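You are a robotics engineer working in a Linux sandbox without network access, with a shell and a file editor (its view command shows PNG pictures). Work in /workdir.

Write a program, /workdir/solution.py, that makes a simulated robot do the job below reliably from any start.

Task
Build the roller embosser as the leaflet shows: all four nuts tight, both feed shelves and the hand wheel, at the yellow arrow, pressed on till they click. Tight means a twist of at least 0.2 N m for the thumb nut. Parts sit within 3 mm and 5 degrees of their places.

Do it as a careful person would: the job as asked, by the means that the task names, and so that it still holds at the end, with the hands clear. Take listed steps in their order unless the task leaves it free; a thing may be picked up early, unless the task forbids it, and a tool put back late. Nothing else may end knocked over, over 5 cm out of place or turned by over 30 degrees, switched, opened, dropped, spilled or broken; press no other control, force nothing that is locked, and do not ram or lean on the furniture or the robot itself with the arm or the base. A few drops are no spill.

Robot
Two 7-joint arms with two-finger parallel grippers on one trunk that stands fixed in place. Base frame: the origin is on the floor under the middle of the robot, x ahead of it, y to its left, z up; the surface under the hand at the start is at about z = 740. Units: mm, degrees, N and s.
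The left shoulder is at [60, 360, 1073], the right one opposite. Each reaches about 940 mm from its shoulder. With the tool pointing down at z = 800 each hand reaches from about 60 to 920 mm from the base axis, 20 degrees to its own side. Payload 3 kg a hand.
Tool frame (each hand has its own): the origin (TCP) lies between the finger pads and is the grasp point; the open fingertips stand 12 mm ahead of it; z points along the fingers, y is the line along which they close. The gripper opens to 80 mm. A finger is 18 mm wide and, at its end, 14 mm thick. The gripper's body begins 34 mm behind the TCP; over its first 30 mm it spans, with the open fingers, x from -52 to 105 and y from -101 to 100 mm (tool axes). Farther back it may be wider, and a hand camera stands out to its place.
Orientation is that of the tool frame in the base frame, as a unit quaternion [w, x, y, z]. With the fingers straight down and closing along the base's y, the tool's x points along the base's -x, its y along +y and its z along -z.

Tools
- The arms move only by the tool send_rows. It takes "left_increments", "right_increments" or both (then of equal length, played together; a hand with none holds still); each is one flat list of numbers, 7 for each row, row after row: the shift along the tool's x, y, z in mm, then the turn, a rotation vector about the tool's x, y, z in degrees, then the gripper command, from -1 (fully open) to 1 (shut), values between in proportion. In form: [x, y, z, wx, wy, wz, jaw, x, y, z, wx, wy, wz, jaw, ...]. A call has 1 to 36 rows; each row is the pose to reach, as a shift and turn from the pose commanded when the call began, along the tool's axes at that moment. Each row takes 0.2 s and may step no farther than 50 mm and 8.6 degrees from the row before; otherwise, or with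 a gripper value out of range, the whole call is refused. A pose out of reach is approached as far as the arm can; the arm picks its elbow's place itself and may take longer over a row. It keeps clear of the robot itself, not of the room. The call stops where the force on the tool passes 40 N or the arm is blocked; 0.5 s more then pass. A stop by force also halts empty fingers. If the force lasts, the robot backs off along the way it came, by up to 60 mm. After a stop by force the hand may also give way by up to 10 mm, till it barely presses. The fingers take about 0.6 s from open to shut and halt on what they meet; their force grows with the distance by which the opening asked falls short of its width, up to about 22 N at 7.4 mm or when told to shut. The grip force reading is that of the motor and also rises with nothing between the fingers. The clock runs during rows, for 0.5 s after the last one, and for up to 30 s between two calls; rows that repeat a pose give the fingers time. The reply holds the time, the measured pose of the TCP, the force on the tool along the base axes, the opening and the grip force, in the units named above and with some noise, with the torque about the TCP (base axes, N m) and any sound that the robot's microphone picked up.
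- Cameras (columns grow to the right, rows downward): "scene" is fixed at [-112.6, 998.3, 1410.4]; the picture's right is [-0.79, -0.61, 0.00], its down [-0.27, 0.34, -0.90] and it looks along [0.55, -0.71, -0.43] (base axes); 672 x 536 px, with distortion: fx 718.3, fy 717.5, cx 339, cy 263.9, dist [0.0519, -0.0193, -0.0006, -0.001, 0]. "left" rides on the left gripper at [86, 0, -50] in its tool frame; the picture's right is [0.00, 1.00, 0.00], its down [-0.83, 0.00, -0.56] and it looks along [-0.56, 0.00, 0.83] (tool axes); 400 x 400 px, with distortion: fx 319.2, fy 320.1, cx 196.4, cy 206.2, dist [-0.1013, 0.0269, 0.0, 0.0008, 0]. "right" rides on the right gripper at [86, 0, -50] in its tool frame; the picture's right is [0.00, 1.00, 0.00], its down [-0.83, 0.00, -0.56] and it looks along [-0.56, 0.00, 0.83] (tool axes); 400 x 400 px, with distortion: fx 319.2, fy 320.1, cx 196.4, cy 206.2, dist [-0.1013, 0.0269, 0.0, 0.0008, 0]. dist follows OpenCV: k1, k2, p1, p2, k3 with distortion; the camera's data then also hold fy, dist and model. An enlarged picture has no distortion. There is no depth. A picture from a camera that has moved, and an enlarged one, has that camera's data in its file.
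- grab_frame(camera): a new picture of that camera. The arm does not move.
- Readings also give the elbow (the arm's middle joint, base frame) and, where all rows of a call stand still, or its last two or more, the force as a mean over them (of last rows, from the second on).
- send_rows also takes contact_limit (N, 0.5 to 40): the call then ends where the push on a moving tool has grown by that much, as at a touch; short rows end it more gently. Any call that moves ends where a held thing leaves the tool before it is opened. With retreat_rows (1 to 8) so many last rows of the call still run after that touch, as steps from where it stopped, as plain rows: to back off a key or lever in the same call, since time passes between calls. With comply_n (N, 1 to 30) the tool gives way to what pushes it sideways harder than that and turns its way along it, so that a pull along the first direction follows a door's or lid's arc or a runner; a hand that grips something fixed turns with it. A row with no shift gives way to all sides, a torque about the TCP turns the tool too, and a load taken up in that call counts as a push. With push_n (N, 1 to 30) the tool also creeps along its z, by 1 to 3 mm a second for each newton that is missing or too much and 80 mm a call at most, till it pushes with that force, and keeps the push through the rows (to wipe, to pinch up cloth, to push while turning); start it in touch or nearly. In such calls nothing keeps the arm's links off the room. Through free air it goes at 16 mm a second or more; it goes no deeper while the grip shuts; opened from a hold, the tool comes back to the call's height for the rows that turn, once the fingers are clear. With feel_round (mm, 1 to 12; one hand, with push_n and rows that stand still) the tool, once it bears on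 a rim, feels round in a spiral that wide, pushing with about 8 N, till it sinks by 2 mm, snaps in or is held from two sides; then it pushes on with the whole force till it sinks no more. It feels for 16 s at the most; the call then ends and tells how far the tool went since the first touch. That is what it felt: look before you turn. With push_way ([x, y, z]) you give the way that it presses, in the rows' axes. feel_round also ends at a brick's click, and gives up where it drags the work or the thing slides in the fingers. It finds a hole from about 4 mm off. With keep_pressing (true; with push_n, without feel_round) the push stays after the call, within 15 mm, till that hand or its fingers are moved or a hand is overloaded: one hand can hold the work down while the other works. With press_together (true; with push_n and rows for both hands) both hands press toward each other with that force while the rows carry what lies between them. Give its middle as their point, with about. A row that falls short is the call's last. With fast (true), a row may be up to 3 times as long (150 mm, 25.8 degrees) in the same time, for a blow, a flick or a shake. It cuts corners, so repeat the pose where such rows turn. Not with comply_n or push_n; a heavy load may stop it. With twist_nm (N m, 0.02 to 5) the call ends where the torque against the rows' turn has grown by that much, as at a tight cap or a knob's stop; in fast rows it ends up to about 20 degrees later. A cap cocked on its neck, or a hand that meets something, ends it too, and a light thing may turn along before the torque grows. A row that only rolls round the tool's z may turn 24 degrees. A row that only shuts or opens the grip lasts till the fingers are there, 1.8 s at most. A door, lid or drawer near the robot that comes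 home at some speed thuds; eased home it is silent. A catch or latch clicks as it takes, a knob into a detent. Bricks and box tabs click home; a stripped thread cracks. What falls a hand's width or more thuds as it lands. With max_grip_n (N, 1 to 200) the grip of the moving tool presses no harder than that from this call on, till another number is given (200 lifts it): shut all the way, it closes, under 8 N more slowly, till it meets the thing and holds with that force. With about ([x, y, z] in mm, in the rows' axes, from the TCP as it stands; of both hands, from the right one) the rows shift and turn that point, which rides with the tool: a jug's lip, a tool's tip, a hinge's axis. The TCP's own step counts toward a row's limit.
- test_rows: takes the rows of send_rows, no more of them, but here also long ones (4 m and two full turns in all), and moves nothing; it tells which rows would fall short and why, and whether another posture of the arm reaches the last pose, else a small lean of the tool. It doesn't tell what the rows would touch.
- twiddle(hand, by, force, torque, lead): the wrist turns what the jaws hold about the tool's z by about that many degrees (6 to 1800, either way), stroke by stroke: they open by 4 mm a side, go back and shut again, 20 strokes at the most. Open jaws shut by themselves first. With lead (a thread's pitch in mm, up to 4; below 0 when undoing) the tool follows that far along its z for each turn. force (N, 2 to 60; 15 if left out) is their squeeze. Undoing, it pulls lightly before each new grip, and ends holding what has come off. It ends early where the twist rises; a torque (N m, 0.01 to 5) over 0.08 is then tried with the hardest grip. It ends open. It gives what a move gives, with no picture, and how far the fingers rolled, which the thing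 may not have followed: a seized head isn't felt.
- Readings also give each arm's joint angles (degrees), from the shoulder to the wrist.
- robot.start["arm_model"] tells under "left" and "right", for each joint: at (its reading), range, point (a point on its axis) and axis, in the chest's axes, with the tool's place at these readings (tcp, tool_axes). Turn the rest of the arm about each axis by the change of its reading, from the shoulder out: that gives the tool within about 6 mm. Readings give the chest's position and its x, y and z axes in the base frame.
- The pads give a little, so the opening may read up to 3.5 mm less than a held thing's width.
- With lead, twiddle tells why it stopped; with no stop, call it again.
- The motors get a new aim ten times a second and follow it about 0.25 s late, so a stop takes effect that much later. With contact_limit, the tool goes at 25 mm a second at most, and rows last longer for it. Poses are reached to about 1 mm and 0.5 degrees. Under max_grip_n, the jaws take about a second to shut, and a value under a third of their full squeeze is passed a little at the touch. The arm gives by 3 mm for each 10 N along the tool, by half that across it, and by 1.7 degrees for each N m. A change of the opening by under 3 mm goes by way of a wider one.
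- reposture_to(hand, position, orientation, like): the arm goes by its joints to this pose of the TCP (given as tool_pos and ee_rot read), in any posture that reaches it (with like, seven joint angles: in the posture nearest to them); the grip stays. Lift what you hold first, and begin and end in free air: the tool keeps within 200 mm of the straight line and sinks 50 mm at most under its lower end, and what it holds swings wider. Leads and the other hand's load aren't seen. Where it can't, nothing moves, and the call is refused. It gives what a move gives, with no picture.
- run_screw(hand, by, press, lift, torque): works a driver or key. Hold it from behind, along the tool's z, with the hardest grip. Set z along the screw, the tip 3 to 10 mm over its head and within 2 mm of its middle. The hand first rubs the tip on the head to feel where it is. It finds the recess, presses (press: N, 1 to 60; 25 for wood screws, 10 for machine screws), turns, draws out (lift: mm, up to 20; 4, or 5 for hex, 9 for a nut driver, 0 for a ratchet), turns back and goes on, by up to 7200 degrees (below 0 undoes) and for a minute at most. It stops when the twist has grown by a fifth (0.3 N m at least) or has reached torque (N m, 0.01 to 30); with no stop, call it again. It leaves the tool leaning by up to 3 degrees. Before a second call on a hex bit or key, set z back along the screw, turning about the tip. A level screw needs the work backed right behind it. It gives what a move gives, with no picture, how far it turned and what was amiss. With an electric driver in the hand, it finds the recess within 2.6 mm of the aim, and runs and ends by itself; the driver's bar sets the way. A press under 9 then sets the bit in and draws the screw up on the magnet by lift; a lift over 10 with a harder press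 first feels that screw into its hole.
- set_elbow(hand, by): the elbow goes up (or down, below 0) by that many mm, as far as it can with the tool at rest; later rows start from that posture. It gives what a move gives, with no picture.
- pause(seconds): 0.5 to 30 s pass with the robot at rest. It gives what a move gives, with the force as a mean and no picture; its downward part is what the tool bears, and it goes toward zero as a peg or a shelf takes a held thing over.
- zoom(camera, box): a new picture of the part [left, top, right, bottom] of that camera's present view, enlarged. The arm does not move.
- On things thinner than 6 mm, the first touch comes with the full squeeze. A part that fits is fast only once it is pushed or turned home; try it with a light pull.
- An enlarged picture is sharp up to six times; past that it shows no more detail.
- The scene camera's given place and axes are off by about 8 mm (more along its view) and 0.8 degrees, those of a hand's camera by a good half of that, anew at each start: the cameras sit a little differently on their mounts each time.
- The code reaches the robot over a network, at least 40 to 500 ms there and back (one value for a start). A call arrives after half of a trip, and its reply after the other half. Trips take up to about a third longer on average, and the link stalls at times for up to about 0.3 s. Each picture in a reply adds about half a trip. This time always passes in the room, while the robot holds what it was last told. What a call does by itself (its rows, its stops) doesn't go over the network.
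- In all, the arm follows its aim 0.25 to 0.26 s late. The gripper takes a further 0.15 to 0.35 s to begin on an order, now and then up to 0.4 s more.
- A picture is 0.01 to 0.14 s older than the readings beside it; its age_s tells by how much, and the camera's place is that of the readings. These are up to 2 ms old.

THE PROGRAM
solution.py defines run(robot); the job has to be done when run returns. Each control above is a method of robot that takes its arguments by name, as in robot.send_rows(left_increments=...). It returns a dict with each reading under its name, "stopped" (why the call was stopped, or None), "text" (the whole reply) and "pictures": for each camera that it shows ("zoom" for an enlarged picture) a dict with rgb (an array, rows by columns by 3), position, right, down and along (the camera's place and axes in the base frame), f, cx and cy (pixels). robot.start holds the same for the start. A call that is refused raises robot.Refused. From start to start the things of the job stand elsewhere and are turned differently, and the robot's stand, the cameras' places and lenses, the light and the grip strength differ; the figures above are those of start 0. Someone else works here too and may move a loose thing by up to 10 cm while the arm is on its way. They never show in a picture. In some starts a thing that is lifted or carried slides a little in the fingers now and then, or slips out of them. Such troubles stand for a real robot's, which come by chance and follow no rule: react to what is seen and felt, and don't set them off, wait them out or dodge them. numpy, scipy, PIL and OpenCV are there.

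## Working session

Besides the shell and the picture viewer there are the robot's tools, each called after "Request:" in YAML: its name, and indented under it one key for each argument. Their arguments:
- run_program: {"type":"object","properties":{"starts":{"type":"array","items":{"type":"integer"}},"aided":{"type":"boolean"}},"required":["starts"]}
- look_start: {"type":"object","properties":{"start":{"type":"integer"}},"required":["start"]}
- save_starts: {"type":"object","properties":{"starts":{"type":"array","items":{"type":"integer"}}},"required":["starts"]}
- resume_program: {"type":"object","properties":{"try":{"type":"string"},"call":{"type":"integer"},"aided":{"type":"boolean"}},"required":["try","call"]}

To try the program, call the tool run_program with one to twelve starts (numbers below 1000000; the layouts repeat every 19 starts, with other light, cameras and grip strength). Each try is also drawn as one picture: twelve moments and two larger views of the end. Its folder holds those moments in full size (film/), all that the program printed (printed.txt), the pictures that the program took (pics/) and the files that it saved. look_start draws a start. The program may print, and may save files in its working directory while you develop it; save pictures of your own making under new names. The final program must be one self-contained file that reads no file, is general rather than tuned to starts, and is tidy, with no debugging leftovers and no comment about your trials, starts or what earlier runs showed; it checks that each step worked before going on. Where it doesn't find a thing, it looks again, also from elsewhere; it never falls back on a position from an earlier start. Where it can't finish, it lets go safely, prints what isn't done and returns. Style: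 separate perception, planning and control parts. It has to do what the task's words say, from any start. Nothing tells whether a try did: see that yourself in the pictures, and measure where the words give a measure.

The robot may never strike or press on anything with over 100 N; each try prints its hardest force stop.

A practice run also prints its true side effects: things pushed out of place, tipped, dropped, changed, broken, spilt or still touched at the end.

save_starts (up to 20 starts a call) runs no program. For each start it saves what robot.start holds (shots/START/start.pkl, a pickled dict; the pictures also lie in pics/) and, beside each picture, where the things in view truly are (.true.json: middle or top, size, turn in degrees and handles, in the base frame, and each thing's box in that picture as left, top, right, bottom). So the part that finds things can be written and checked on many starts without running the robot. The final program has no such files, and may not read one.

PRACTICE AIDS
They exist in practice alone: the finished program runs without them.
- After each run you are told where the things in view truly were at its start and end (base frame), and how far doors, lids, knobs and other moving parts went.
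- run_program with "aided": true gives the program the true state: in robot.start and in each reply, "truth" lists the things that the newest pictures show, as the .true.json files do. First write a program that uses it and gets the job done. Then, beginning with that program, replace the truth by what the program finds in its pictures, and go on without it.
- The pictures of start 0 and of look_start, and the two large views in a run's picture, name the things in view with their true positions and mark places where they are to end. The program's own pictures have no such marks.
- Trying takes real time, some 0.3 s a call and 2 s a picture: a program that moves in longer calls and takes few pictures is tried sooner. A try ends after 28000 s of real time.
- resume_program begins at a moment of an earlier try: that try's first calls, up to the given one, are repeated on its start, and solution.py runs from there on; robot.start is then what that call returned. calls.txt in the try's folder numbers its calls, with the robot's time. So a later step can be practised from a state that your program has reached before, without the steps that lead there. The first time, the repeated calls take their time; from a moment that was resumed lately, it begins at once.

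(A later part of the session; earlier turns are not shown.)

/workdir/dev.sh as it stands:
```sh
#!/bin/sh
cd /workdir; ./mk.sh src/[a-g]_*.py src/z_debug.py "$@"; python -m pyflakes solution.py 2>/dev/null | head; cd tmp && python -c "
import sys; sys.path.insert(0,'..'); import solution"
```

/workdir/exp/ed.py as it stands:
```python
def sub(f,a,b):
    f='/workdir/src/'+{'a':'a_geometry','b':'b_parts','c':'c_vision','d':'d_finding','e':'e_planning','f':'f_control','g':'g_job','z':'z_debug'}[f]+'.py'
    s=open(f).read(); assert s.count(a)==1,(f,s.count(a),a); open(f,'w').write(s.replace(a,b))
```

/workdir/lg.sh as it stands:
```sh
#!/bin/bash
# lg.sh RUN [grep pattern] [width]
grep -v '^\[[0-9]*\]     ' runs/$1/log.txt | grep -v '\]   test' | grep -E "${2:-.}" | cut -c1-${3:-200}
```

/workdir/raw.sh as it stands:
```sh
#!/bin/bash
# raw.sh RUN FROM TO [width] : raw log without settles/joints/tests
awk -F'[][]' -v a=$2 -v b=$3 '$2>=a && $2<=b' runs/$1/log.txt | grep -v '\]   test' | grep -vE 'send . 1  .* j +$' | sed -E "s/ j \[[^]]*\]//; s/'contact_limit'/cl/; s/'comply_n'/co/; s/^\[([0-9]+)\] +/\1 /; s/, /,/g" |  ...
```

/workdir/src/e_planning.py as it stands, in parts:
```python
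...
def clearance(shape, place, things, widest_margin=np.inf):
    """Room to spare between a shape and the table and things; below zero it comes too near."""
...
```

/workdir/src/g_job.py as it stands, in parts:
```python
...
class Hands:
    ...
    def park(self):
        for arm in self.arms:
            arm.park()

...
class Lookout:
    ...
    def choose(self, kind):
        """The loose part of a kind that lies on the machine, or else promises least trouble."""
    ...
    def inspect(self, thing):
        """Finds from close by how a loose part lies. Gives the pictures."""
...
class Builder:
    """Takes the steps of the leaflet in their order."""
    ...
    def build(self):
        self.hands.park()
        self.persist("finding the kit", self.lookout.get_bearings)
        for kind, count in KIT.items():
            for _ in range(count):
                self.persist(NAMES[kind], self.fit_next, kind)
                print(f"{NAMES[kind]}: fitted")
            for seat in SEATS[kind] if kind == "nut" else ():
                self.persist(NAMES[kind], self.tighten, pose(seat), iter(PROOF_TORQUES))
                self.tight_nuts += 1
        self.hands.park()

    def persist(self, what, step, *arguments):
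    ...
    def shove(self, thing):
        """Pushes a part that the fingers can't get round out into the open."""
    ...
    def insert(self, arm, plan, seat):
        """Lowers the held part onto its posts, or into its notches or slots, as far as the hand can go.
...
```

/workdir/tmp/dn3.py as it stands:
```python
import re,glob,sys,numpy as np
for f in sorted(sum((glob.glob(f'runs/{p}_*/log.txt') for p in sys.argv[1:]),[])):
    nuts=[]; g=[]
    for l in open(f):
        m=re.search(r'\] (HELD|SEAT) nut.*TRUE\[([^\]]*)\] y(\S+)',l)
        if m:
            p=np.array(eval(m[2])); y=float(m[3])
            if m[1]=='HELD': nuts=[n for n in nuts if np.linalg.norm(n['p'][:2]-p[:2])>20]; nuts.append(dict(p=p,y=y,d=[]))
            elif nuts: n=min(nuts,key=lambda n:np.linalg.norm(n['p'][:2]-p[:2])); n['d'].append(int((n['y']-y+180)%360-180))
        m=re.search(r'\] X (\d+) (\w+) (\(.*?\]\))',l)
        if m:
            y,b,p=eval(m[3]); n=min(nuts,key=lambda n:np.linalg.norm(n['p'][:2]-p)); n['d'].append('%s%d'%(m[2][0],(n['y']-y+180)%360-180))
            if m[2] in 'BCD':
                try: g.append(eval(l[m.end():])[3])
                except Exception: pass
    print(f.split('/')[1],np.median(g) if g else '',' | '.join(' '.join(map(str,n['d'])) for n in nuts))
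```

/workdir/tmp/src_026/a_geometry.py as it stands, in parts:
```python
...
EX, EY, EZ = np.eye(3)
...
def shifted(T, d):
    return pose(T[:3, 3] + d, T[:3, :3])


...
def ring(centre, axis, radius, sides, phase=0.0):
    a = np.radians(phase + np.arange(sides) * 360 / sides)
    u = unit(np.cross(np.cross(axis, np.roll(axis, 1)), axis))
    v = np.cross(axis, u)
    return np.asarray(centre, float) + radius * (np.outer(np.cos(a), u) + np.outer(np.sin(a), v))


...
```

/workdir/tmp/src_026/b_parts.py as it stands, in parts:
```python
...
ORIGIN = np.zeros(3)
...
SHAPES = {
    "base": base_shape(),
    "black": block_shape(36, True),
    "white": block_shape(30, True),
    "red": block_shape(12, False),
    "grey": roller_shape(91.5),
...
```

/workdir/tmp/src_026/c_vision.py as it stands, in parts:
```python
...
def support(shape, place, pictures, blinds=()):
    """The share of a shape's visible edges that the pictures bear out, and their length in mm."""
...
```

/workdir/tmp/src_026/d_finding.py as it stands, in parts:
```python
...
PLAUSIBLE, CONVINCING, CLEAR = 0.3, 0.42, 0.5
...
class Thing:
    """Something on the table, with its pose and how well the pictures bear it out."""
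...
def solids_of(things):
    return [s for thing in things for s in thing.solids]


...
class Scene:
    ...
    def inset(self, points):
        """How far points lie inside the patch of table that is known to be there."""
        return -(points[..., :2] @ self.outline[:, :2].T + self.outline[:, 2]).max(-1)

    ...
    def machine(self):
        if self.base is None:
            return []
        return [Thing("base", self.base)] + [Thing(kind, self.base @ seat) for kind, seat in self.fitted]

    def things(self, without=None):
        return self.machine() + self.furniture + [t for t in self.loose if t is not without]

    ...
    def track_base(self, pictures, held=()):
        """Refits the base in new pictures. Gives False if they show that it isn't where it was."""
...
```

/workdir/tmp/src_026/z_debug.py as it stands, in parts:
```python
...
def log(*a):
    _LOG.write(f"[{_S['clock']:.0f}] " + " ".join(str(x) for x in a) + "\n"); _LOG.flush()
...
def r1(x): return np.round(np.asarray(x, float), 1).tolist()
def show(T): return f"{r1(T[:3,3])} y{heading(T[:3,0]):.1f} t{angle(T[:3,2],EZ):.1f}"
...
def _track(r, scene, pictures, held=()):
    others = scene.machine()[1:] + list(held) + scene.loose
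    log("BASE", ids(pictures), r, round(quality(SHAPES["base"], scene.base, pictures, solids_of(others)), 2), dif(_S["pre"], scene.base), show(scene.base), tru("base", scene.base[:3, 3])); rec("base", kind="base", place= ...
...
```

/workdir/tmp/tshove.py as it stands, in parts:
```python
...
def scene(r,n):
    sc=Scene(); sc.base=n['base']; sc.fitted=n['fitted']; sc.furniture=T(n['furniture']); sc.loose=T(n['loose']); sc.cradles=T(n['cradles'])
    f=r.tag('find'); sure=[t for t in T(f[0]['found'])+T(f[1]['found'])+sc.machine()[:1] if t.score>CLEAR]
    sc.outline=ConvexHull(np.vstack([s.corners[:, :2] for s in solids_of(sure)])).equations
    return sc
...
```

```bash
cd /workdir; cat > tmp/e1.py <<'E'
import sys; sys.path.insert(0,'/workdir/exp')
from ed import sub
sub('d','''    def track_base(self, pictures, held=()):
        """Refits the base in new pictures. Gives False if they show that it isn't where it was."""
        blinds = solids_of(self.machine()[1:] + list(held) + self.loose)
        if support(SHAPES["base"], self.base, pictures, blinds)[1] < 60:
            return True
''','''    def track_base(self, pictures, held=(), needed=0.45):
        """Refits the base in new pictures. Gives False if they show that it isn't where it was."""
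        blinds = solids_of(self.machine()[1:] + list(held) + self.loose)
        length = support(SHAPES["base"], self.base, pictures, blinds)[1]
        if length < 60:
            return True
''')
sub('d','''            self.base = place
        return score > 0.45
''','''            self.base = place
        return score > needed or length < 100
''')
sub('g','''track_base([picture], [Thing(kind, arm.tool @ held)]):''','''track_base([picture], [Thing(kind, arm.tool @ held)], PLAUSIBLE):''')
sub('z','def _track(r, scene, pictures, held=()):','def _track(r, scene, pictures, held=(), needed=0):')
E
python tmp/e1.py
cat > exp/smoke2.py <<'E'
def _slides(scene, thing, reaches):
    others = scene.things(without=thing)
    def leeway(shift): return clearance(thing.shape, shifted(thing.place, shift + 4 * EZ), others + scene.cradles, widest_margin=0)
    shifts = [s for s in ring(ORIGIN, EZ, 35, 12) if scene.inset(thing.middle + s) > 20]
    return sorted(shifts, key=lambda s: -min(map(leeway, np.linspace(s / 8, s, 6))))[:4]
slides = _slides
def _build(self):
    self.hands.park()
    self.persist("finding the kit", self.lookout.get_bearings)
    for kind in ("nut", "white", "red", "shelf"):
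        try:
            self.hands.park(); thing = self.lookout.choose(kind); self.lookout.inspect(thing); log("X shove", kind, r1(thing.middle))
            self.shove(thing); log("X done", r1(thing.middle)); self.hands.park(); self.lookout.inspect(thing); log("X seen", show(thing.place))
        except (Setback, self.robot.Refused) as e: log("X smoke", repr(e))
    self.hands.park()
Builder.build = _build
E
./dev.sh exp/smoke2.py
```

```text
(no output)
```

Request:
run_program:
  starts: [47,3]
  aided: true

```text
start 47: the program ran to its end; ended at 518 s after 331 calls; force stops 0; side effects: none; picture: runs/027_start47/film.png
truly, at the start (base frame, mm): embosser base middle [440.0, 0.0, 800.0], turned -90.0 degrees; black foot block middle [481.0, 357.0, 766.0], turned 140.0 degrees; white bearing block middle [255.0, 401.0, 755.0], turned -173.0 degrees; red pressure block middle [313.0, -43.0, 746.0], turned -12.0 degrees; black foot block middle [440.0, 225.0, 766.0], turned -106.0 degrees; white bearing block middle [588.0, -24.0, 755.0], turned 5.0 degrees; red pressure block middle [345.0, 440.0, 746.0], turned -95.0 degrees; grey rubber roller middle [313.0, -273.0, 767.0], turned 170.0 degrees; pink star roller middle [375.0, -295.0, 767.0], turned 170.0 degrees; bridge plate middle [542.0, -313.0, 762.0], turned -100.0 degrees; cream feed shelf middle [469.0, 441.0, 773.0], turned 5.0 degrees; cream feed shelf middle [280.0, 198.0, 777.0], turned -130.0 degrees; thumb nut middle [554.0, 194.0, 756.0], turned 126.0 degrees; thumb nut middle [476.0, 116.0, 752.0], turned 2.0 degrees; thumb nut middle [448.0, 175.0, 756.0], turned 90.0 degrees; thumb nut middle [324.0, 94.0, 748.0], turned 52.0 degrees
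truly, at the end (base frame, mm): embosser base middle [440.0, 0.0, 800.0], turned -90.0 degrees; black foot block middle [481.0, 357.0, 766.0], turned 140.0 degrees; white bearing block middle [255.0, 401.0, 755.0], turned -173.0 degrees; red pressure block middle [335.0, -37.0, 746.0], turned 7.0 degrees; black foot block middle [440.0, 225.0, 766.0], turned -106.0 degrees; white bearing block middle [576.0, 7.0, 755.0], turned -7.0 degrees; red pressure block middle [345.0, 440.0, 746.0], turned -95.0 degrees; grey rubber roller middle [313.0, -273.0, 767.0], turned 170.0 degrees; pink star roller middle [375.0, -295.0, 767.0], turned 170.0 degrees; bridge plate middle [542.0, -313.0, 762.0], turned -100.0 degrees; cream feed shelf middle [500.0, 436.0, 773.0], turned -4.0 degrees; cream feed shelf middle [280.0, 198.0, 777.0], turned -130.0 degrees; thumb nut middle [554.0, 194.0, 756.0], turned 126.0 degrees; thumb nut middle [476.0, 116.0, 752.0], turned 2.0 degrees; thumb nut middle [483.0, 175.0, 756.0], turned 83.0 degrees; thumb nut middle [324.0, 94.0, 748.0], turned 52.0 degrees
202 thumb nut: pushing it out into the open
291 white bearing block: pushing it out into the open
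374 red pressure block: pushing it out into the open
457 feed shelf: pushing it out into the open
518 The embosser is built. | 518s sim, 538s real, 48 pics

start 3: the program ran to its end; ended at 486 s after 322 calls; force stops 0; side effects: none; picture: runs/027_start3/film.png
truly, at the start (base frame, mm): embosser base middle [441.0, -209.0, 800.0], turned -90.0 degrees; black foot block middle [494.0, 184.0, 766.0], turned -90.0 degrees; white bearing block middle [301.0, -140.0, 755.0], turned -145.0 degrees; red pressure block middle [665.0, 82.0, 746.0], turned -83.0 degrees; black foot block middle [489.0, 94.0, 766.0], turned -81.0 degrees; white bearing block middle [447.0, -40.0, 763.0], turned 150.0 degrees; red pressure block middle [320.0, 128.0, 754.0], turned 121.0 degrees; grey rubber roller middle [311.0, -461.0, 767.0], turned 180.0 degrees; pink star roller middle [376.0, -472.0, 767.0], turned 180.0 degrees; bridge plate middle [550.0, -485.0, 762.0], turned 80.0 degrees; cream feed shelf middle [302.0, 261.0, 773.0], turned -30.0 degrees; cream feed shelf middle [286.0, 16.0, 781.0], turned 96.0 degrees; thumb nut middle [607.0, -144.0, 748.0], turned 112.0 degrees; thumb nut middle [580.0, -231.0, 748.0], turned 109.0 degrees; thumb nut middle [533.0, -30.0, 756.0], turned -177.0 degrees; thumb nut middle [392.0, -25.0, 756.0], turned 90.0 degrees
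truly, at the end (base frame, mm): embosser base middle [441.0, -209.0, 800.0], turned -90.0 degrees; black foot block middle [494.0, 184.0, 766.0], turned -90.0 degrees; white bearing block middle [301.0, -140.0, 755.0], turned -145.0 degrees; red pressure block middle [665.0, 82.0, 746.0], turned -83.0 degrees; black foot block middle [489.0, 94.0, 766.0], turned -82.0 degrees; white bearing block middle [476.0, -57.0, 763.0], turned 150.0 degrees; red pressure block middle [349.0, 144.0, 754.0], turned 120.0 degrees; grey rubber roller middle [311.0, -461.0, 767.0], turned 180.0 degrees; pink star roller middle [376.0, -472.0, 767.0], turned 180.0 degrees; bridge plate middle [550.0, -485.0, 762.0], turned 80.0 degrees; cream feed shelf middle [302.0, 261.0, 773.0], turned -30.0 degrees; cream feed shelf middle [302.0, 28.0, 781.0], turned 110.0 degrees; thumb nut middle [607.0, -144.0, 748.0], turned 112.0 degrees; thumb nut middle [611.0, -231.0, 748.0], turned 113.0 degrees; thumb nut middle [533.0, -30.0, 756.0], turned -178.0 degrees; thumb nut middle [392.0, -25.0, 756.0], turned 90.0 degrees
190 thumb nut: pushing it out into the open
266 white bearing block: pushing it out into the open
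346 red pressure block: pushing it out into the open
417 feed shelf: pushing it out into the open
486 The embosser is built. | 486s sim, 504s real, 48 pics
```

```bash
cd /workdir; ./dev.sh; cp -r src tmp/src_028
```

```text
(no output)
```

Request:
run_program:
  starts: [47,57,59,60,62,64,65,69,71]
  aided: true

```text
start 47: the program ran to its end; ended at 2873 s after 1369 calls; force stops 2, the hardest at 40 N; side effects: none; picture: runs/028_start47/film.png
truly, at the start (base frame, mm): embosser base middle [440.0, 0.0, 800.0], turned -90.0 degrees; black foot block middle [481.0, 357.0, 766.0], turned 140.0 degrees; white bearing block middle [255.0, 401.0, 755.0], turned -173.0 degrees; red pressure block middle [313.0, -43.0, 746.0], turned -12.0 degrees; black foot block middle [440.0, 225.0, 766.0], turned -106.0 degrees; white bearing block middle [588.0, -24.0, 755.0], turned 5.0 degrees; red pressure block middle [345.0, 440.0, 746.0], turned -95.0 degrees; grey rubber roller middle [313.0, -273.0, 767.0], turned 170.0 degrees; pink star roller middle [375.0, -295.0, 767.0], turned 170.0 degrees; bridge plate middle [542.0, -313.0, 762.0], turned -100.0 degrees; cream feed shelf middle [469.0, 441.0, 773.0], turned 5.0 degrees; cream feed shelf middle [280.0, 198.0, 777.0], turned -130.0 degrees; thumb nut middle [554.0, 194.0, 756.0], turned 126.0 degrees; thumb nut middle [476.0, 116.0, 752.0], turned 2.0 degrees; thumb nut middle [448.0, 175.0, 756.0], turned 90.0 degrees; thumb nut middle [324.0, 94.0, 748.0], turned 52.0 degrees
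truly, at the end (base frame, mm): embosser base middle [434.0, -2.0, 800.0], turned -94.0 degrees; white bearing block middle [440.0, 79.0, 809.0], turned -94.0 degrees; black foot block middle [440.0, 79.0, 776.0], turned -94.0 degrees; red pressure block middle [439.0, 79.0, 830.0], turned -94.0 degrees; grey rubber roller middle [435.0, -2.0, 788.0], turned 176.0 degrees; pink star roller middle [434.0, -11.0, 819.0], turned 176.0 degrees; bridge plate middle [434.0, -1.0, 850.0], turned -94.0 degrees; cream feed shelf middle [477.0, -5.0, 783.0], turned -94.0 degrees; cream feed shelf middle [391.0, 1.0, 783.0], turned 86.0 degrees; thumb nut middle [413.0, 80.0, 852.0], turned -176.0 degrees; thumb nut middle [465.0, 76.0, 852.0], turned 31.0 degrees
454 white bearing block: setting it down elsewhere for a better grip
864 red pressure block: setting it down elsewhere for a better grip
965 red pressure block: it slipped out of the fingers
1057 red pressure block: it slipped out of the fingers
2022 thumb nut: setting it down elsewhere for a better grip
2079 thumb nut: setting it down elsewhere for a better grip
2382 thumb nut: it isn't tight yet
2872 The embosser is built. | 2872s sim, 4831s real, 141 pics

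start 57: the program ran to its end; ended at 2440 s after 1112 calls; force stops 0; side effects: none; picture: runs/028_start57/film.png
truly, at the start (base frame, mm): embosser base middle [580.0, -56.0, 800.0], turned -95.0 degrees; black foot block middle [695.0, 396.0, 758.0], turned 147.0 degrees; white bearing block middle [677.0, 197.0, 763.0], turned 25.0 degrees; red pressure block middle [816.0, 287.0, 746.0], turned 2.0 degrees; black foot block middle [610.0, 154.0, 766.0], turned -28.0 degrees; white bearing block middle [611.0, 430.0, 755.0], turned -155.0 degrees; red pressure block middle [622.0, 318.0, 754.0], turned 107.0 degrees; grey rubber roller middle [465.0, -317.0, 767.0], turned -177.0 degrees; pink star roller middle [530.0, -325.0, 767.0], turned -177.0 degrees; bridge plate middle [706.0, -335.0, 762.0], turned 84.0 degrees; cream feed shelf middle [464.0, 359.0, 777.0], turned 142.0 degrees; cream feed shelf middle [430.0, 87.0, 777.0], turned -66.0 degrees; thumb nut middle [748.0, 115.0, 751.0], turned -107.0 degrees; thumb nut middle [747.0, 28.0, 748.0], turned 144.0 degrees; thumb nut middle [621.0, 77.0, 752.0], turned 116.0 degrees; thumb nut middle [522.0, 107.0, 756.0], turned 19.0 degrees
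truly, at the end (base frame, mm): embosser base middle [575.0, -55.0, 800.0], turned -96.0 degrees; black foot block middle [584.0, 24.0, 776.0], turned -96.0 degrees; white bearing block middle [583.0, 25.0, 809.0], turned 84.0 degrees; red pressure block middle [566.0, -134.0, 830.0], turned 84.0 degrees; black foot block middle [565.0, -135.0, 776.0], turned 84.0 degrees; white bearing block middle [565.0, -135.0, 809.0], turned -96.0 degrees; red pressure block middle [584.0, 25.0, 830.0], turned 84.0 degrees; grey rubber roller middle [575.0, -57.0, 788.0], turned 173.0 degrees; pink star roller middle [573.0, -64.0, 819.0], turned 174.0 degrees; bridge plate middle [574.0, -55.0, 850.0], turned 84.0 degrees; cream feed shelf middle [618.0, -60.0, 783.0], turned 84.0 degrees; cream feed shelf middle [532.0, -50.0, 783.0], turned 83.0 degrees; thumb nut middle [540.0, -132.0, 852.0], turned 27.0 degrees; thumb nut middle [592.0, -138.0, 852.0], turned 72.0 degrees; thumb nut middle [610.0, 21.0, 852.0], turned 46.0 degrees; thumb nut middle [558.0, 27.0, 852.0], turned -15.0 degrees
384 white bearing block: it has been moved
1420 thumb nut: setting it down elsewhere for a better grip
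1739 thumb nut: setting it down elsewhere for a better grip
1803 thumb nut: setting it down elsewhere for a better grip
2440 The embosser is built. | 2440s sim, 4305s real, 123 pics

start 59: the program ran to its end; ended at 2845 s after 1212 calls; force stops 1, the hardest at 40 N; side effects: none; picture: runs/028_start59/film.png
truly, at the start (base frame, mm): embosser base middle [490.0, 0.0, 800.0], turned -90.0 degrees; black foot block middle [295.0, 344.0, 758.0], turned 173.0 degrees; white bearing block middle [629.0, 307.0, 763.0], turned -18.0 degrees; red pressure block middle [648.0, 19.0, 746.0], turned -35.0 degrees; black foot block middle [363.0, 116.0, 763.0], turned 51.0 degrees; white bearing block middle [537.0, 188.0, 763.0], turned -16.0 degrees; red pressure block middle [608.0, 428.0, 746.0], turned 115.0 degrees; grey rubber roller middle [356.0, -294.0, 767.0], turned -177.0 degrees; pink star roller middle [422.0, -302.0, 767.0], turned -177.0 degrees; bridge plate middle [592.0, -236.0, 762.0], turned -93.0 degrees; cream feed shelf middle [377.0, 323.0, 781.0], turned -90.0 degrees; cream feed shelf middle [482.0, 385.0, 777.0], turned 106.0 degrees; thumb nut middle [712.0, 294.0, 748.0], turned -22.0 degrees; thumb nut middle [651.0, 160.0, 749.0], turned -114.0 degrees; thumb nut middle [610.0, 228.0, 756.0], turned -116.0 degrees; thumb nut middle [442.0, 175.0, 756.0], turned 90.0 degrees
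truly, at the end (base frame, mm): embosser base middle [487.0, -2.0, 800.0], turned -93.0 degrees; black foot block middle [484.0, -82.0, 776.0], turned 87.0 degrees; white bearing block middle [492.0, 79.0, 809.0], turned 87.0 degrees; red pressure block middle [492.0, 79.0, 830.0], turned -93.0 degrees; black foot block middle [492.0, 78.0, 776.0], turned 87.0 degrees; white bearing block middle [484.0, -82.0, 809.0], turned -93.0 degrees; red pressure block middle [483.0, -82.0, 830.0], turned -93.0 degrees; grey rubber roller middle [488.0, -2.0, 788.0], turned 177.0 degrees; pink star roller middle [487.0, -11.0, 819.0], turned 177.0 degrees; bridge plate middle [487.0, -1.0, 850.0], turned -93.0 degrees; cream feed shelf middle [530.0, -4.0, 783.0], turned -93.0 degrees; cream feed shelf middle [444.0, 0.0, 783.0], turned -93.0 degrees; thumb nut middle [465.0, 80.0, 852.0], turned -103.0 degrees; thumb nut middle [509.0, -83.0, 852.0], turned 125.0 degrees; thumb nut middle [457.0, -80.0, 852.0], turned -180.0 degrees; thumb nut middle [517.0, 77.0, 852.0], turned 78.0 degrees
308 black foot block: it is not where it was seen
436 black foot block: setting it down elsewhere for a better grip
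1081 red pressure block: setting it down elsewhere for a better grip
2845 The embosser is built. | 2845s sim, 4669s real, 136 pics

start 60: the program ran to its end; ended at 2374 s after 1026 calls; force stops 0; side effects: none; picture: runs/028_start60/film.png
truly, at the start (base frame, mm): embosser base middle [441.0, -209.0, 800.0], turned -90.0 degrees; black foot block middle [494.0, 184.0, 766.0], turned -90.0 degrees; white bearing block middle [301.0, -140.0, 755.0], turned -145.0 degrees; red pressure block middle [665.0, 83.0, 746.0], turned -83.0 degrees; black foot block middle [489.0, 94.0, 766.0], turned -81.0 degrees; white bearing block middle [447.0, -40.0, 763.0], turned 151.0 degrees; red pressure block middle [320.0, 128.0, 754.0], turned 121.0 degrees; grey rubber roller middle [311.0, -460.0, 767.0], turned -180.0 degrees; pink star roller middle [376.0, -471.0, 767.0], turned -180.0 degrees; bridge plate middle [550.0, -485.0, 762.0], turned 80.0 degrees; cream feed shelf middle [302.0, 261.0, 773.0], turned -30.0 degrees; cream feed shelf middle [286.0, 16.0, 781.0], turned 96.0 degrees; thumb nut middle [607.0, -144.0, 748.0], turned 112.0 degrees; thumb nut middle [580.0, -231.0, 748.0], turned 109.0 degrees; thumb nut middle [533.0, -30.0, 756.0], turned -177.0 degrees; thumb nut middle [392.0, -25.0, 756.0], turned 90.0 degrees
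truly, at the end (base frame, mm): embosser base middle [440.0, -208.0, 800.0], turned -90.0 degrees; black foot block middle [440.0, -288.0, 776.0], turned 90.0 degrees; white bearing block middle [440.0, -288.0, 809.0], turned 90.0 degrees; red pressure block middle [440.0, -288.0, 830.0], turned 90.0 degrees; white bearing block middle [441.0, -127.0, 809.0], turned 90.0 degrees; red pressure block middle [439.0, -127.0, 830.0], turned 90.0 degrees; pink star roller middle [440.0, -217.0, 819.0], turned 180.0 degrees; bridge plate middle [440.0, -208.0, 850.0], turned 90.0 degrees; cream feed shelf middle [397.0, -208.0, 783.0], turned -90.0 degrees; cream feed shelf middle [483.0, -207.0, 783.0], turned -90.0 degrees; thumb nut middle [466.0, -287.0, 852.0], turned 134.0 degrees; thumb nut middle [466.0, -127.0, 852.0], turned 2.0 degrees; thumb nut middle [414.0, -288.0, 852.0], turned 117.0 degrees; thumb nut middle [414.0, -128.0, 852.0], turned 51.0 degrees; black hand wheel middle [440.0, -314.0, 819.0], turned 180.0 degrees; roller board middle [436.0, -460.0, 754.0], turned -90.0 degrees
2374 The embosser is built. | 2374s sim, 4023s real, 110 pics

start 62: the program ran to its end; ended at 2335 s after 993 calls; force stops 0; side effects: none; picture: runs/028_start62/film.png
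truly, at the start (base frame, mm): embosser base middle [490.0, -100.0, 800.0], turned -90.0 degrees; black foot block middle [703.0, 295.0, 758.0], turned -126.0 degrees; white bearing block middle [745.0, 181.0, 755.0], turned -151.0 degrees; red pressure block middle [506.0, 334.0, 746.0], turned -134.0 degrees; black foot block middle [625.0, 13.0, 758.0], turned -96.0 degrees; white bearing block middle [361.0, -98.0, 755.0], turned -175.0 degrees; red pressure block middle [483.0, 255.0, 754.0], turned -90.0 degrees; grey rubber roller middle [362.0, -403.0, 767.0], turned -172.0 degrees; pink star roller middle [428.0, -406.0, 767.0], turned -172.0 degrees; bridge plate middle [592.0, -371.0, 762.0], turned -82.0 degrees; cream feed shelf middle [335.0, 228.0, 777.0], turned 154.0 degrees; cream feed shelf middle [342.0, 51.0, 773.0], turned 131.0 degrees; thumb nut middle [640.0, -44.0, 748.0], turned -109.0 degrees; thumb nut middle [584.0, 107.0, 756.0], turned -40.0 degrees; thumb nut middle [480.0, 90.0, 756.0], turned -103.0 degrees; thumb nut middle [444.0, 41.0, 756.0], turned 56.0 degrees
truly, at the end (base frame, mm): embosser base middle [485.0, -100.0, 800.0], turned -92.0 degrees; white bearing block middle [483.0, -181.0, 809.0], turned 89.0 degrees; red pressure block middle [483.0, -181.0, 830.0], turned 89.0 degrees; black foot block middle [487.0, -19.0, 776.0], turned -91.0 degrees; white bearing block middle [486.0, -19.0, 809.0], turned -91.0 degrees; red pressure block middle [486.0, -19.0, 830.0], turned -91.0 degrees; grey rubber roller middle [485.0, -100.0, 788.0], turned 178.0 degrees; pink star roller middle [485.0, -109.0, 819.0], turned 179.0 degrees; bridge plate middle [485.0, -99.0, 850.0], turned -91.0 degrees; cream feed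 shelf middle [528.0, -101.0, 783.0], turned 89.0 degrees; cream feed shelf middle [442.0, -99.0, 783.0], turned 88.0 degrees; thumb nut middle [457.0, -179.0, 852.0], turned 145.0 degrees; thumb nut middle [461.0, -19.0, 852.0], turned -64.0 degrees; thumb nut middle [509.0, -181.0, 852.0], turned -139.0 degrees; thumb nut middle [513.0, -21.0, 852.0], turned -33.0 degrees; black hand wheel middle [482.0, -206.0, 819.0], turned 179.0 degrees
2335 The embosser is built. | 2335s sim, 4004s real, 114 pics

start 64: the program ran to its end; ended at 2357 s after 1045 calls; force stops 0; side effects: none; picture: runs/028_start64/film.png
truly, at the start (base frame, mm): embosser base middle [448.0, -156.0, 800.0], turned -81.0 degrees; black foot block middle [593.0, -101.0, 758.0], turned -111.0 degrees; white bearing block middle [572.0, 175.0, 763.0], turned 140.0 degrees; red pressure block middle [321.0, -85.0, 746.0], turned -15.0 degrees; black foot block middle [296.0, 121.0, 758.0], turned -13.0 degrees; white bearing block middle [695.0, 236.0, 755.0], turned -157.0 degrees; red pressure block middle [595.0, 319.0, 746.0], turned 172.0 degrees; grey rubber roller middle [361.0, -410.0, 767.0], turned -180.0 degrees; pink star roller middle [426.0, -421.0, 767.0], turned -180.0 degrees; bridge plate middle [646.0, -485.0, 762.0], turned 8.0 degrees; cream feed shelf middle [453.0, 156.0, 781.0], turned 153.0 degrees; cream feed shelf middle [387.0, 34.0, 781.0], turned 88.0 degrees; thumb nut middle [674.0, 77.0, 748.0], turned -70.0 degrees; thumb nut middle [562.0, 94.0, 756.0], turned 36.0 degrees; thumb nut middle [487.0, -5.0, 756.0], turned -151.0 degrees; thumb nut middle [455.0, 62.0, 756.0], turned -162.0 degrees
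truly, at the end (base frame, mm): embosser base middle [448.0, -154.0, 800.0], turned -81.0 degrees; black foot block middle [436.0, -75.0, 776.0], turned -81.0 degrees; white bearing block middle [460.0, -234.0, 809.0], turned 99.0 degrees; red pressure block middle [436.0, -75.0, 830.0], turned 99.0 degrees; black foot block middle [461.0, -234.0, 776.0], turned -81.0 degrees; white bearing block middle [436.0, -75.0, 809.0], turned 99.0 degrees; red pressure block middle [460.0, -233.0, 830.0], turned 99.0 degrees; grey rubber roller middle [449.0, -154.0, 788.0], turned -171.0 degrees; pink star roller middle [450.0, -164.0, 819.0], turned -172.0 degrees; bridge plate middle [448.0, -155.0, 850.0], turned 98.0 degrees; cream feed shelf middle [491.0, -148.0, 783.0], turned 99.0 degrees; cream feed shelf middle [406.0, -161.0, 783.0], turned 99.0 degrees; thumb nut middle [435.0, -237.0, 852.0], turned -166.0 degrees; thumb nut middle [486.0, -230.0, 852.0], turned -65.0 degrees; thumb nut middle [410.0, -79.0, 852.0], turned 143.0 degrees; thumb nut middle [462.0, -71.0, 852.0], turned 144.0 degrees
236 black foot block: it has been moved
857 red pressure block: setting it down elsewhere for a better grip
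2357 The embosser is built. | 2357s sim, 3993s real, 123 pics

start 65: the program ran to its end; ended at 2679 s after 1219 calls; force stops 0; side effects: none; picture: runs/028_start65/film.png
truly, at the start (base frame, mm): embosser base middle [585.0, 14.0, 800.0], turned -89.0 degrees; black foot block middle [595.0, 249.0, 766.0], turned 79.0 degrees; white bearing block middle [681.0, 452.0, 755.0], turned 120.0 degrees; red pressure block middle [839.0, 331.0, 746.0], turned 80.0 degrees; black foot block middle [720.0, 247.0, 766.0], turned 13.0 degrees; white bearing block middle [730.0, 29.0, 755.0], turned 49.0 degrees; red pressure block middle [815.0, 246.0, 746.0], turned 35.0 degrees; grey rubber roller middle [459.0, -311.0, 767.0], turned -174.0 degrees; pink star roller middle [525.0, -315.0, 767.0], turned -174.0 degrees; bridge plate middle [690.0, -285.0, 762.0], turned -84.0 degrees; cream feed shelf middle [447.0, 386.0, 773.0], turned 28.0 degrees; cream feed shelf middle [583.0, 347.0, 781.0], turned 171.0 degrees; thumb nut middle [698.0, 162.0, 756.0], turned 112.0 degrees; thumb nut middle [648.0, 194.0, 756.0], turned -97.0 degrees; thumb nut middle [568.0, 172.0, 756.0], turned -87.0 degrees; thumb nut middle [504.0, 204.0, 756.0], turned 150.0 degrees
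truly, at the end (base frame, mm): embosser base middle [584.0, 16.0, 800.0], turned -90.0 degrees; black foot block middle [585.0, -64.0, 776.0], turned -90.0 degrees; white bearing block middle [584.0, 97.0, 809.0], turned 90.0 degrees; red pressure block middle [583.0, 96.0, 830.0], turned -90.0 degrees; black foot block middle [584.0, 97.0, 776.0], turned 90.0 degrees; white bearing block middle [584.0, -64.0, 809.0], turned 90.0 degrees; red pressure block middle [585.0, -63.0, 830.0], turned -90.0 degrees; grey rubber roller middle [584.0, 16.0, 788.0], turned -180.0 degrees; pink star roller middle [584.0, 6.0, 819.0], turned -180.0 degrees; bridge plate middle [584.0, 16.0, 850.0], turned -90.0 degrees; cream feed shelf middle [627.0, 16.0, 783.0], turned -89.0 degrees; cream feed shelf middle [541.0, 16.0, 783.0], turned -89.0 degrees; thumb nut middle [611.0, -64.0, 852.0], turned 72.0 degrees; thumb nut middle [609.0, 96.0, 852.0], turned -131.0 degrees; thumb nut middle [559.0, -64.0, 852.0], turned -137.0 degrees; thumb nut middle [557.0, 96.0, 852.0], turned 105.0 degrees
931 red pressure block: the fingers can't get at it
954 red pressure block: the fingers can't get at it
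977 red pressure block: the fingers can't get at it
999 red pressure block: the fingers can't get at it
1022 red pressure block: the fingers can't get at it
2357 thumb nut: it isn't tight yet
2448 thumb nut: it isn't tight yet
2678 The embosser is built. | 2678s sim, 4504s real, 138 pics

start 69: the program ran to its end; ended at 2507 s after 1159 calls; force stops 0; side effects: none; picture: runs/028_start69/film.png
truly, at the start (base frame, mm): embosser base middle [581.0, -41.0, 800.0], turned -88.0 degrees; black foot block middle [657.0, 299.0, 766.0], turned -15.0 degrees; white bearing block middle [404.0, 201.0, 755.0], turned -164.0 degrees; red pressure block middle [514.0, 153.0, 754.0], turned -164.0 degrees; black foot block middle [724.0, 423.0, 758.0], turned 46.0 degrees; white bearing block middle [482.0, 390.0, 755.0], turned 62.0 degrees; red pressure block middle [430.0, 46.0, 746.0], turned -86.0 degrees; grey rubber roller middle [465.0, -308.0, 767.0], turned 172.0 degrees; pink star roller middle [527.0, -327.0, 767.0], turned 172.0 degrees; bridge plate middle [695.0, -339.0, 762.0], turned -98.0 degrees; cream feed shelf middle [837.0, 220.0, 773.0], turned -16.0 degrees; cream feed shelf middle [432.0, -82.0, 773.0], turned -57.0 degrees; thumb nut middle [754.0, 92.0, 752.0], turned 90.0 degrees; thumb nut middle [665.0, 135.0, 756.0], turned 139.0 degrees; thumb nut middle [595.0, 160.0, 756.0], turned -149.0 degrees; thumb nut middle [572.0, 225.0, 756.0], turned 54.0 degrees
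truly, at the end (base frame, mm): embosser base middle [573.0, -39.0, 800.0], turned -103.0 degrees; black foot block middle [555.0, -117.0, 776.0], turned 77.0 degrees; white bearing block middle [556.0, -118.0, 809.0], turned 77.0 degrees; red pressure block middle [591.0, 39.0, 830.0], turned -103.0 degrees; black foot block middle [591.0, 39.0, 776.0], turned 77.0 degrees; white bearing block middle [592.0, 40.0, 809.0], turned 77.0 degrees; red pressure block middle [555.0, -117.0, 830.0], turned -103.0 degrees; grey rubber roller middle [573.0, -39.0, 788.0], turned 167.0 degrees; pink star roller middle [572.0, -48.0, 819.0], turned 167.0 degrees; bridge plate middle [574.0, -38.0, 850.0], turned -103.0 degrees; cream feed shelf middle [615.0, -49.0, 783.0], turned 77.0 degrees; cream feed shelf middle [531.0, -29.0, 783.0], turned -103.0 degrees; thumb nut middle [581.0, -123.0, 852.0], turned -125.0 degrees; thumb nut middle [617.0, 33.0, 852.0], turned 71.0 degrees; thumb nut middle [566.0, 45.0, 852.0], turned 134.0 degrees; thumb nut middle [530.0, -111.0, 852.0], turned -23.0 degrees
373 white bearing block: it has been moved
1603 thumb nut: setting it down elsewhere for a better grip
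1655 thumb nut: setting it down elsewhere for a better grip
2094 thumb nut: it slipped out of the fingers
2336 thumb nut: it slipped out of the fingers
2507 The embosser is built. | 2507s sim, 4316s real, 126 pics

start 71: the program ran to its end; ended at 2608 s after 1183 calls; force stops 1, the hardest at 40 N; side effects: none; picture: runs/028_start71/film.png
truly, at the start (base frame, mm): embosser base middle [492.0, -50.0, 800.0], turned -90.0 degrees; black foot block middle [701.0, 317.0, 758.0], turned -119.0 degrees; white bearing block middle [494.0, 307.0, 763.0], turned 105.0 degrees; red pressure block middle [652.0, 396.0, 746.0], turned 63.0 degrees; black foot block middle [560.0, 189.0, 766.0], turned 4.0 degrees; white bearing block middle [665.0, 113.0, 750.0], turned -14.0 degrees; red pressure block middle [338.0, 308.0, 754.0], turned 118.0 degrees; grey rubber roller middle [361.0, -318.0, 767.0], turned 177.0 degrees; pink star roller middle [426.0, -332.0, 767.0], turned 177.0 degrees; bridge plate middle [564.0, -391.0, 762.0], turned -1.0 degrees; cream feed shelf middle [335.0, -94.0, 773.0], turned -136.0 degrees; cream feed shelf middle [377.0, 147.0, 781.0], turned -90.0 degrees; thumb nut middle [660.0, -26.0, 748.0], turned -65.0 degrees; thumb nut middle [599.0, 92.0, 756.0], turned 19.0 degrees; thumb nut middle [456.0, 67.0, 752.0], turned 173.0 degrees; thumb nut middle [436.0, 189.0, 756.0], turned 90.0 degrees
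truly, at the end (base frame, mm): embosser base middle [489.0, -50.0, 800.0], turned -92.0 degrees; black foot block middle [490.0, 31.0, 776.0], turned -92.0 degrees; white bearing block middle [492.0, 31.0, 809.0], turned 88.0 degrees; red pressure block middle [490.0, 30.0, 830.0], turned 88.0 degrees; black foot block middle [486.0, -130.0, 776.0], turned -92.0 degrees; white bearing block middle [487.0, -130.0, 809.0], turned -92.0 degrees; red pressure block middle [486.0, -130.0, 830.0], turned 88.0 degrees; grey rubber roller middle [488.0, -50.0, 788.0], turned 178.0 degrees; pink star roller middle [489.0, -60.0, 819.0], turned -2.0 degrees; bridge plate middle [488.0, -50.0, 850.0], turned 88.0 degrees; cream feed shelf middle [532.0, -51.0, 783.0], turned 88.0 degrees; cream feed shelf middle [446.0, -48.0, 783.0], turned 88.0 degrees; thumb nut middle [517.0, 30.0, 852.0], turned -50.0 degrees; thumb nut middle [465.0, 31.0, 852.0], turned -22.0 degrees; thumb nut middle [512.0, -130.0, 852.0], turned 161.0 degrees; thumb nut middle [460.0, -129.0, 852.0], turned -36.0 degrees
210 black foot block: it has been moved
458 white bearing block: setting it down elsewhere for a better grip
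508 white bearing block: setting it down elsewhere for a better grip
1113 thumb nut: it slipped out of the fingers
1696 thumb nut: setting it down elsewhere for a better grip
1751 thumb nut: setting it down elsewhere for a better grip
2608 The embosser is built. | 2608s sim, 4388s real, 138 pics
```

```bash
cd /workdir; python tmp/dn3.py 028; ./lg.sh 028_start65 'PLAN|PRINT|AGAIN' 170 | awk -F'[][]' '$2>760 && $2<1150'
```

```text
028_start47  1 26 | 6 34 | 10 32 | 15 32
028_start57  9 34 | 2 33 | 9 36 | 4 31
028_start59  4 29 | 5 35 35 | 6 33 | 9 35
028_start60  3 36 | 3 41 | 3 39 | 6 38
028_start62  2 42 | 1 41 | 5 41 | 6 43
028_start64  45 76 | 7 36 | 0 36 | 9 40
028_start65  1 35 | 4 29 | 3 39 | 7 37
028_start69  2 42 | 4 52 | 13 43 | 6 31
028_start71  3 44 | 8 41 | 2 42 | 5 44
[797] PRINT red pressure block: it slipped out of the fingers
[841] AGAIN red 0s [77, 78] 0.73 [800.7, 398.2, 745.0] y39.7 t1.7 d[0.5, -0.5, -0.2][0.4, -0.8, 0.1] TRUE[800.0, 399.0, 746.0] y-140.0 t180
[841] PLAN 1s red arm1 w20/38 lean 2>0 to [583.0, 93.0, 829.7] y-89.0 t0.0 grasp[0.0, 0.0, 10.5]
[876] PRINT red pressure block: fitted
[895] AGAIN red 0s [82, 83] 0.78 [815.9, 246.3, 744.4] y35.3 t4.9 d[-0.1, 1.5, -0.4][4.1, -5.6, 0.4] TRUE[815.0, 246.0, 746.0] y35.0 t0
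[895] PLAN 0s None
[895] PLAN 3s None
[908] PRINT red pressure block: the fingers can't get at it
[918] AGAIN red 0s [84, 85] 0.79 [815.7, 246.2, 744.9] y35.4 t5.4 d[-0.3, -0.1, 0.5][0.4, -0.3, 0.1] TRUE[815.0, 246.0, 746.0] y35.0 t0
[918] PLAN 0s None
[918] PLAN 4s None
[931] PRINT red pressure block: the fingers can't get at it
[942] AGAIN red 0s [86, 87] 0.75 [816.0, 245.9, 744.3] y35.3 t3.9 d[0.4, -0.3, -0.6][-1.0, 1.1, -0.1] TRUE[815.0, 246.0, 746.0] y35.0 t0
[942] PLAN 0s None
[942] PLAN 3s None
[954] PRINT red pressure block: the fingers can't get at it
[963] AGAIN red 0s [88, 89] 0.78 [815.8, 246.2, 744.7] y35.3 t5.0 d[-0.2, 0.3, 0.4][0.7, -0.7, 0.0] TRUE[815.0, 246.0, 746.0] y35.0 t0
[963] PLAN 0s None
[963] PLAN 3s None
[977] PRINT red pressure block: the fingers can't get at it
[987] AGAIN red 0s [90, 91] 0.79 [816.0, 246.2, 744.1] y35.3 t5.3 d[0.2, -0.0, -0.6][0.2, -0.3, -0.0] TRUE[815.0, 246.0, 746.0] y35.0 t0
[987] PLAN 0s None
[987] PLAN 3s None
[999] PRINT red pressure block: the fingers can't get at it
[1009] AGAIN red 0s [92, 93] 0.78 [815.5, 246.3, 745.5] y35.2 t5.1 d[-0.5, 0.1, 1.3][-0.2, 0.2, -0.1] TRUE[815.0, 246.0, 746.0] y35.0 t0
[1009] PLAN 0s None
[1009] PLAN 4s None
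[1022] PRINT red pressure block: the fingers can't get at it
[1032] AGAIN red 0s [94, 95] 0.79 [815.6, 246.1, 744.9] y35.2 t3.6 d[0.2, -0.2, -0.6][-0.9, 1.1, -0.1] TRUE[815.0, 246.0, 746.0] y35.0 t0
[1032] PLAN 1s red arm1 w20/38 lean 4>0 to [585.5, -66.9, 829.7] y-89.1 t0.0 grasp[0.0, 14.0, 10.5]
[1076] PRINT red pressure block: fitted
[1097] AGAIN bridge 0s [99, 100] 0.82 [691.6, -283.8, 751.1] y96.6 t0.3 d[1.3, -0.5, 0.6][-0.1, 0.7, 0.1] TRUE[691.0, -284.0, 762.0] y-84.0 t0
[1097] PLAN 1s bridge arm-1 w14/32 lean 0>0 to [584.4, 12.5, 839.8] y-89.1 t0.0 grasp[-0.0, 0.0, 20.0]
[1132] PRINT bridge plate: fitted
```

```bash
cd /workdir; ./lg.sh 028_start69 'BASE|PRINT|SEAT' 170 | awk -F'[][]' '$2>1800'; ./raw.sh 028_start69 2040 2100 230
```

```text
[1938] BASE [111] True 0.89 [-0.2, -0.8, -0.0][-0.0, 0.0, -0.2] [580.0, -39.5, 739.6] y-88.3 t0.0 TRUE[580.0, -40.0, 800.0] y-88.0 t0
[1938] SEAT nut [111] 0.74 [-0.2, 0.2, 0.7][0.6, -1.2, -0.0] [608.5, -118.5, 852.1] y-88.3 t1.4 TRUE[608.0, -119.0, 852.0] y-87.0 t0
[1938] PRINT thumb nut: fitted
[2014] BASE [112] True 0.63 [-3.8, -1.4, -0.0][0.0, -0.0, -0.2] [576.1, -40.9, 739.6] y-88.5 t0.0 TRUE[578.0, -42.0, 800.0] y-89.0 t0
[2014] SEAT nut [112] 0.71 [1.5, 0.2, 0.3][1.2, 0.8, 0.0] [604.4, -121.7, 851.6] y-88.5 t1.4 TRUE[604.0, -122.0, 852.0] y-112.0 t0
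[2094] PRINT thumb nut: it slipped out of the fingers
[2114] BASE [113, 114] False 0.11 [0.0, 0.0, 0.0][0.0, 0.0, 0.0] [576.1, -40.9, 739.6] y-88.5 t0.0 TRUE[568.0, -49.0, 800.0] y-95.0 t0
[2114] BASE [113, 114] True 0.86 [0.0, 0.2, -0.0][0.0, -0.0, 0.0] [567.7, -48.4, 739.5] y-95.4 t0.0 TRUE[568.0, -49.0, 800.0] y-95.0 t0
[2201] BASE [115] True 0.78 [-2.6, -2.5, -0.0][0.0, 0.0, -1.0] [565.1, -50.8, 739.5] y-96.5 t0.0 TRUE[565.0, -52.0, 800.0] y-97.0 t0
[2201] SEAT nut [115] 0.7 [0.6, -0.2, 1.2][0.9, 0.4, 0.0] [530.1, -128.0, 852.5] y-96.5 t1.0 TRUE[531.0, -128.0, 852.0] y-17.0 t0
[2279] BASE [116] True 0.31 [0.0, 0.0, 0.0][0.0, 0.0, 0.0] [565.1, -50.8, 739.5] y-96.5 t0.0 TRUE[566.0, -49.0, 800.0] y-96.0 t0
[2279] SEAT nut [116] 0.69 [-2.0, -0.5, 1.4][0.2, 0.7, 0.0] [599.7, 27.7, 852.7] y-96.5 t0.8 TRUE[601.0, 28.0, 852.0] y78.0 t0
[2336] PRINT thumb nut: it slipped out of the fingers
[2355] BASE [117, 118] False 0.11 [0.0, 0.0, 0.0][0.0, 0.0, 0.0] [565.1, -50.8, 739.5] y-96.5 t0.0 TRUE[573.0, -42.0, 800.0] y-103.0 t0
[2355] BASE [117, 118] True 0.84 [0.1, 0.1, 0.1][0.0, -0.0, 0.0] [572.9, -41.4, 739.7] y-102.6 t0.0 TRUE[573.0, -42.0, 800.0] y-103.0 t0
[2440] BASE [119] True 0.31 [0.0, 0.0, 0.0][0.0, 0.0, 0.0] [572.9, -41.4, 739.7] y-102.6 t0.0 TRUE[573.0, -39.0, 800.0] y-103.0 t0
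[2440] SEAT nut [119] 0.62 [-2.1, -0.2, 1.5][-0.3, 0.2, -0.0] [565.1, 44.4, 853.0] y-102.6 t0.4 TRUE[566.0, 45.0, 852.0] y134.0 t0
[2478] BASE [123] True 0.36 [0.0, 0.0, 0.0][0.0, 0.0, 0.0] [572.9, -41.4, 739.7] y-102.6 t0.0 TRUE[573.0, -39.0, 800.0] y-103.0 t0
[2492] BASE [124] False 0.31 [0.0, 0.0, 0.0][0.0, 0.0, 0.0] [572.9, -41.4, 739.7] y-102.6 t0.0 TRUE[573.0, -39.0, 800.0] y-103.0 t0
[2492] SEAT wheel [124] 0.56 [-4.4, -0.4, -0.4][-0.0, 0.3, -0.3] [550.1, -142.1, 818.1] y-102.8 t0.3 
[2500] BASE [124, 125, 126] True 0.59 [0.0, 2.3, 0.0][0.0, 0.0, -0.4] [572.9, -39.2, 739.7] y-102.9 t0.0 TRUE[573.0, -39.0, 800.0] y-103.0 t0
[2500] SEAT wheel [124, 125, 126] 0.65 [-1.9, 0.7, -0.3][-0.0, 0.5, 0.1] [550.0, -142.3, 818.2] y-102.8 t0.5 
[2500] PRINT hand wheel: fitted
[2507] PRINT The embosser is built.
2044 twid r 0 {'by': 360,'force': 20,'torque': 0.1,'lead': 2} [551.9,-122.5,860.0] F [-0.3,0.1,-0.4] w 37.6 g0.1 T-0.01 STOP the twist at the wrist rose to the torque asked for fingers rolled: 12.0 | strokes: 2
2048 send r 10  [551.8,-121.6,859.5] F [-0.1,-0.6,-0.1] w 41.9   
2052 send r 5  [552.4,-123.3,859.1] F [1.9,-4.7,0.7] w 25.1   
2057 send r 15  [551.8,-121.8,859.1] F [-0.2,0.2,0.1] w 42.3   
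2061 send r 5  [551.9,-123.9,858.8] F [0.9,-5.9,0.7] w 25.6   
2066 send r 15  [551.7,-121.8,859.5] F [0.2,0.7,-0.6] w 42.5   
2070 send r 5  [552.7,-124.9,859.4] F [-1.9,-6.8,1.3] w 25.5   
2076 send r 15  [551.6,-121.1,859.5] F [-0.3,0.3,0.4] w 42.4   
2080 send r 5  [554.4,-125.5,859.4] F [5.7,-10.7,0.6] w 25.5   
2084 send r 10  [551.8,-121.5,859.6] F [-1.1,0.8,-0.4] w 42.3   
2091 send r 20 {'twist_nm': 0.3} [555.2,-120.9,860.9] F [0.3,0.2,-0.2] w 0.1 g15.3 T0.0 STOP row 16: the held thing left the tool 
2093 send r 3  [555.1,-120.9,860.9] F [0.1,0.1,-0.4] w 24.0   
2094 PRINT thumb nut: it slipped out of the fingers
2099 send r 14  [398.8,-598.2,1079.8] F [0.4,0.1,0.3] w 42.1   
```

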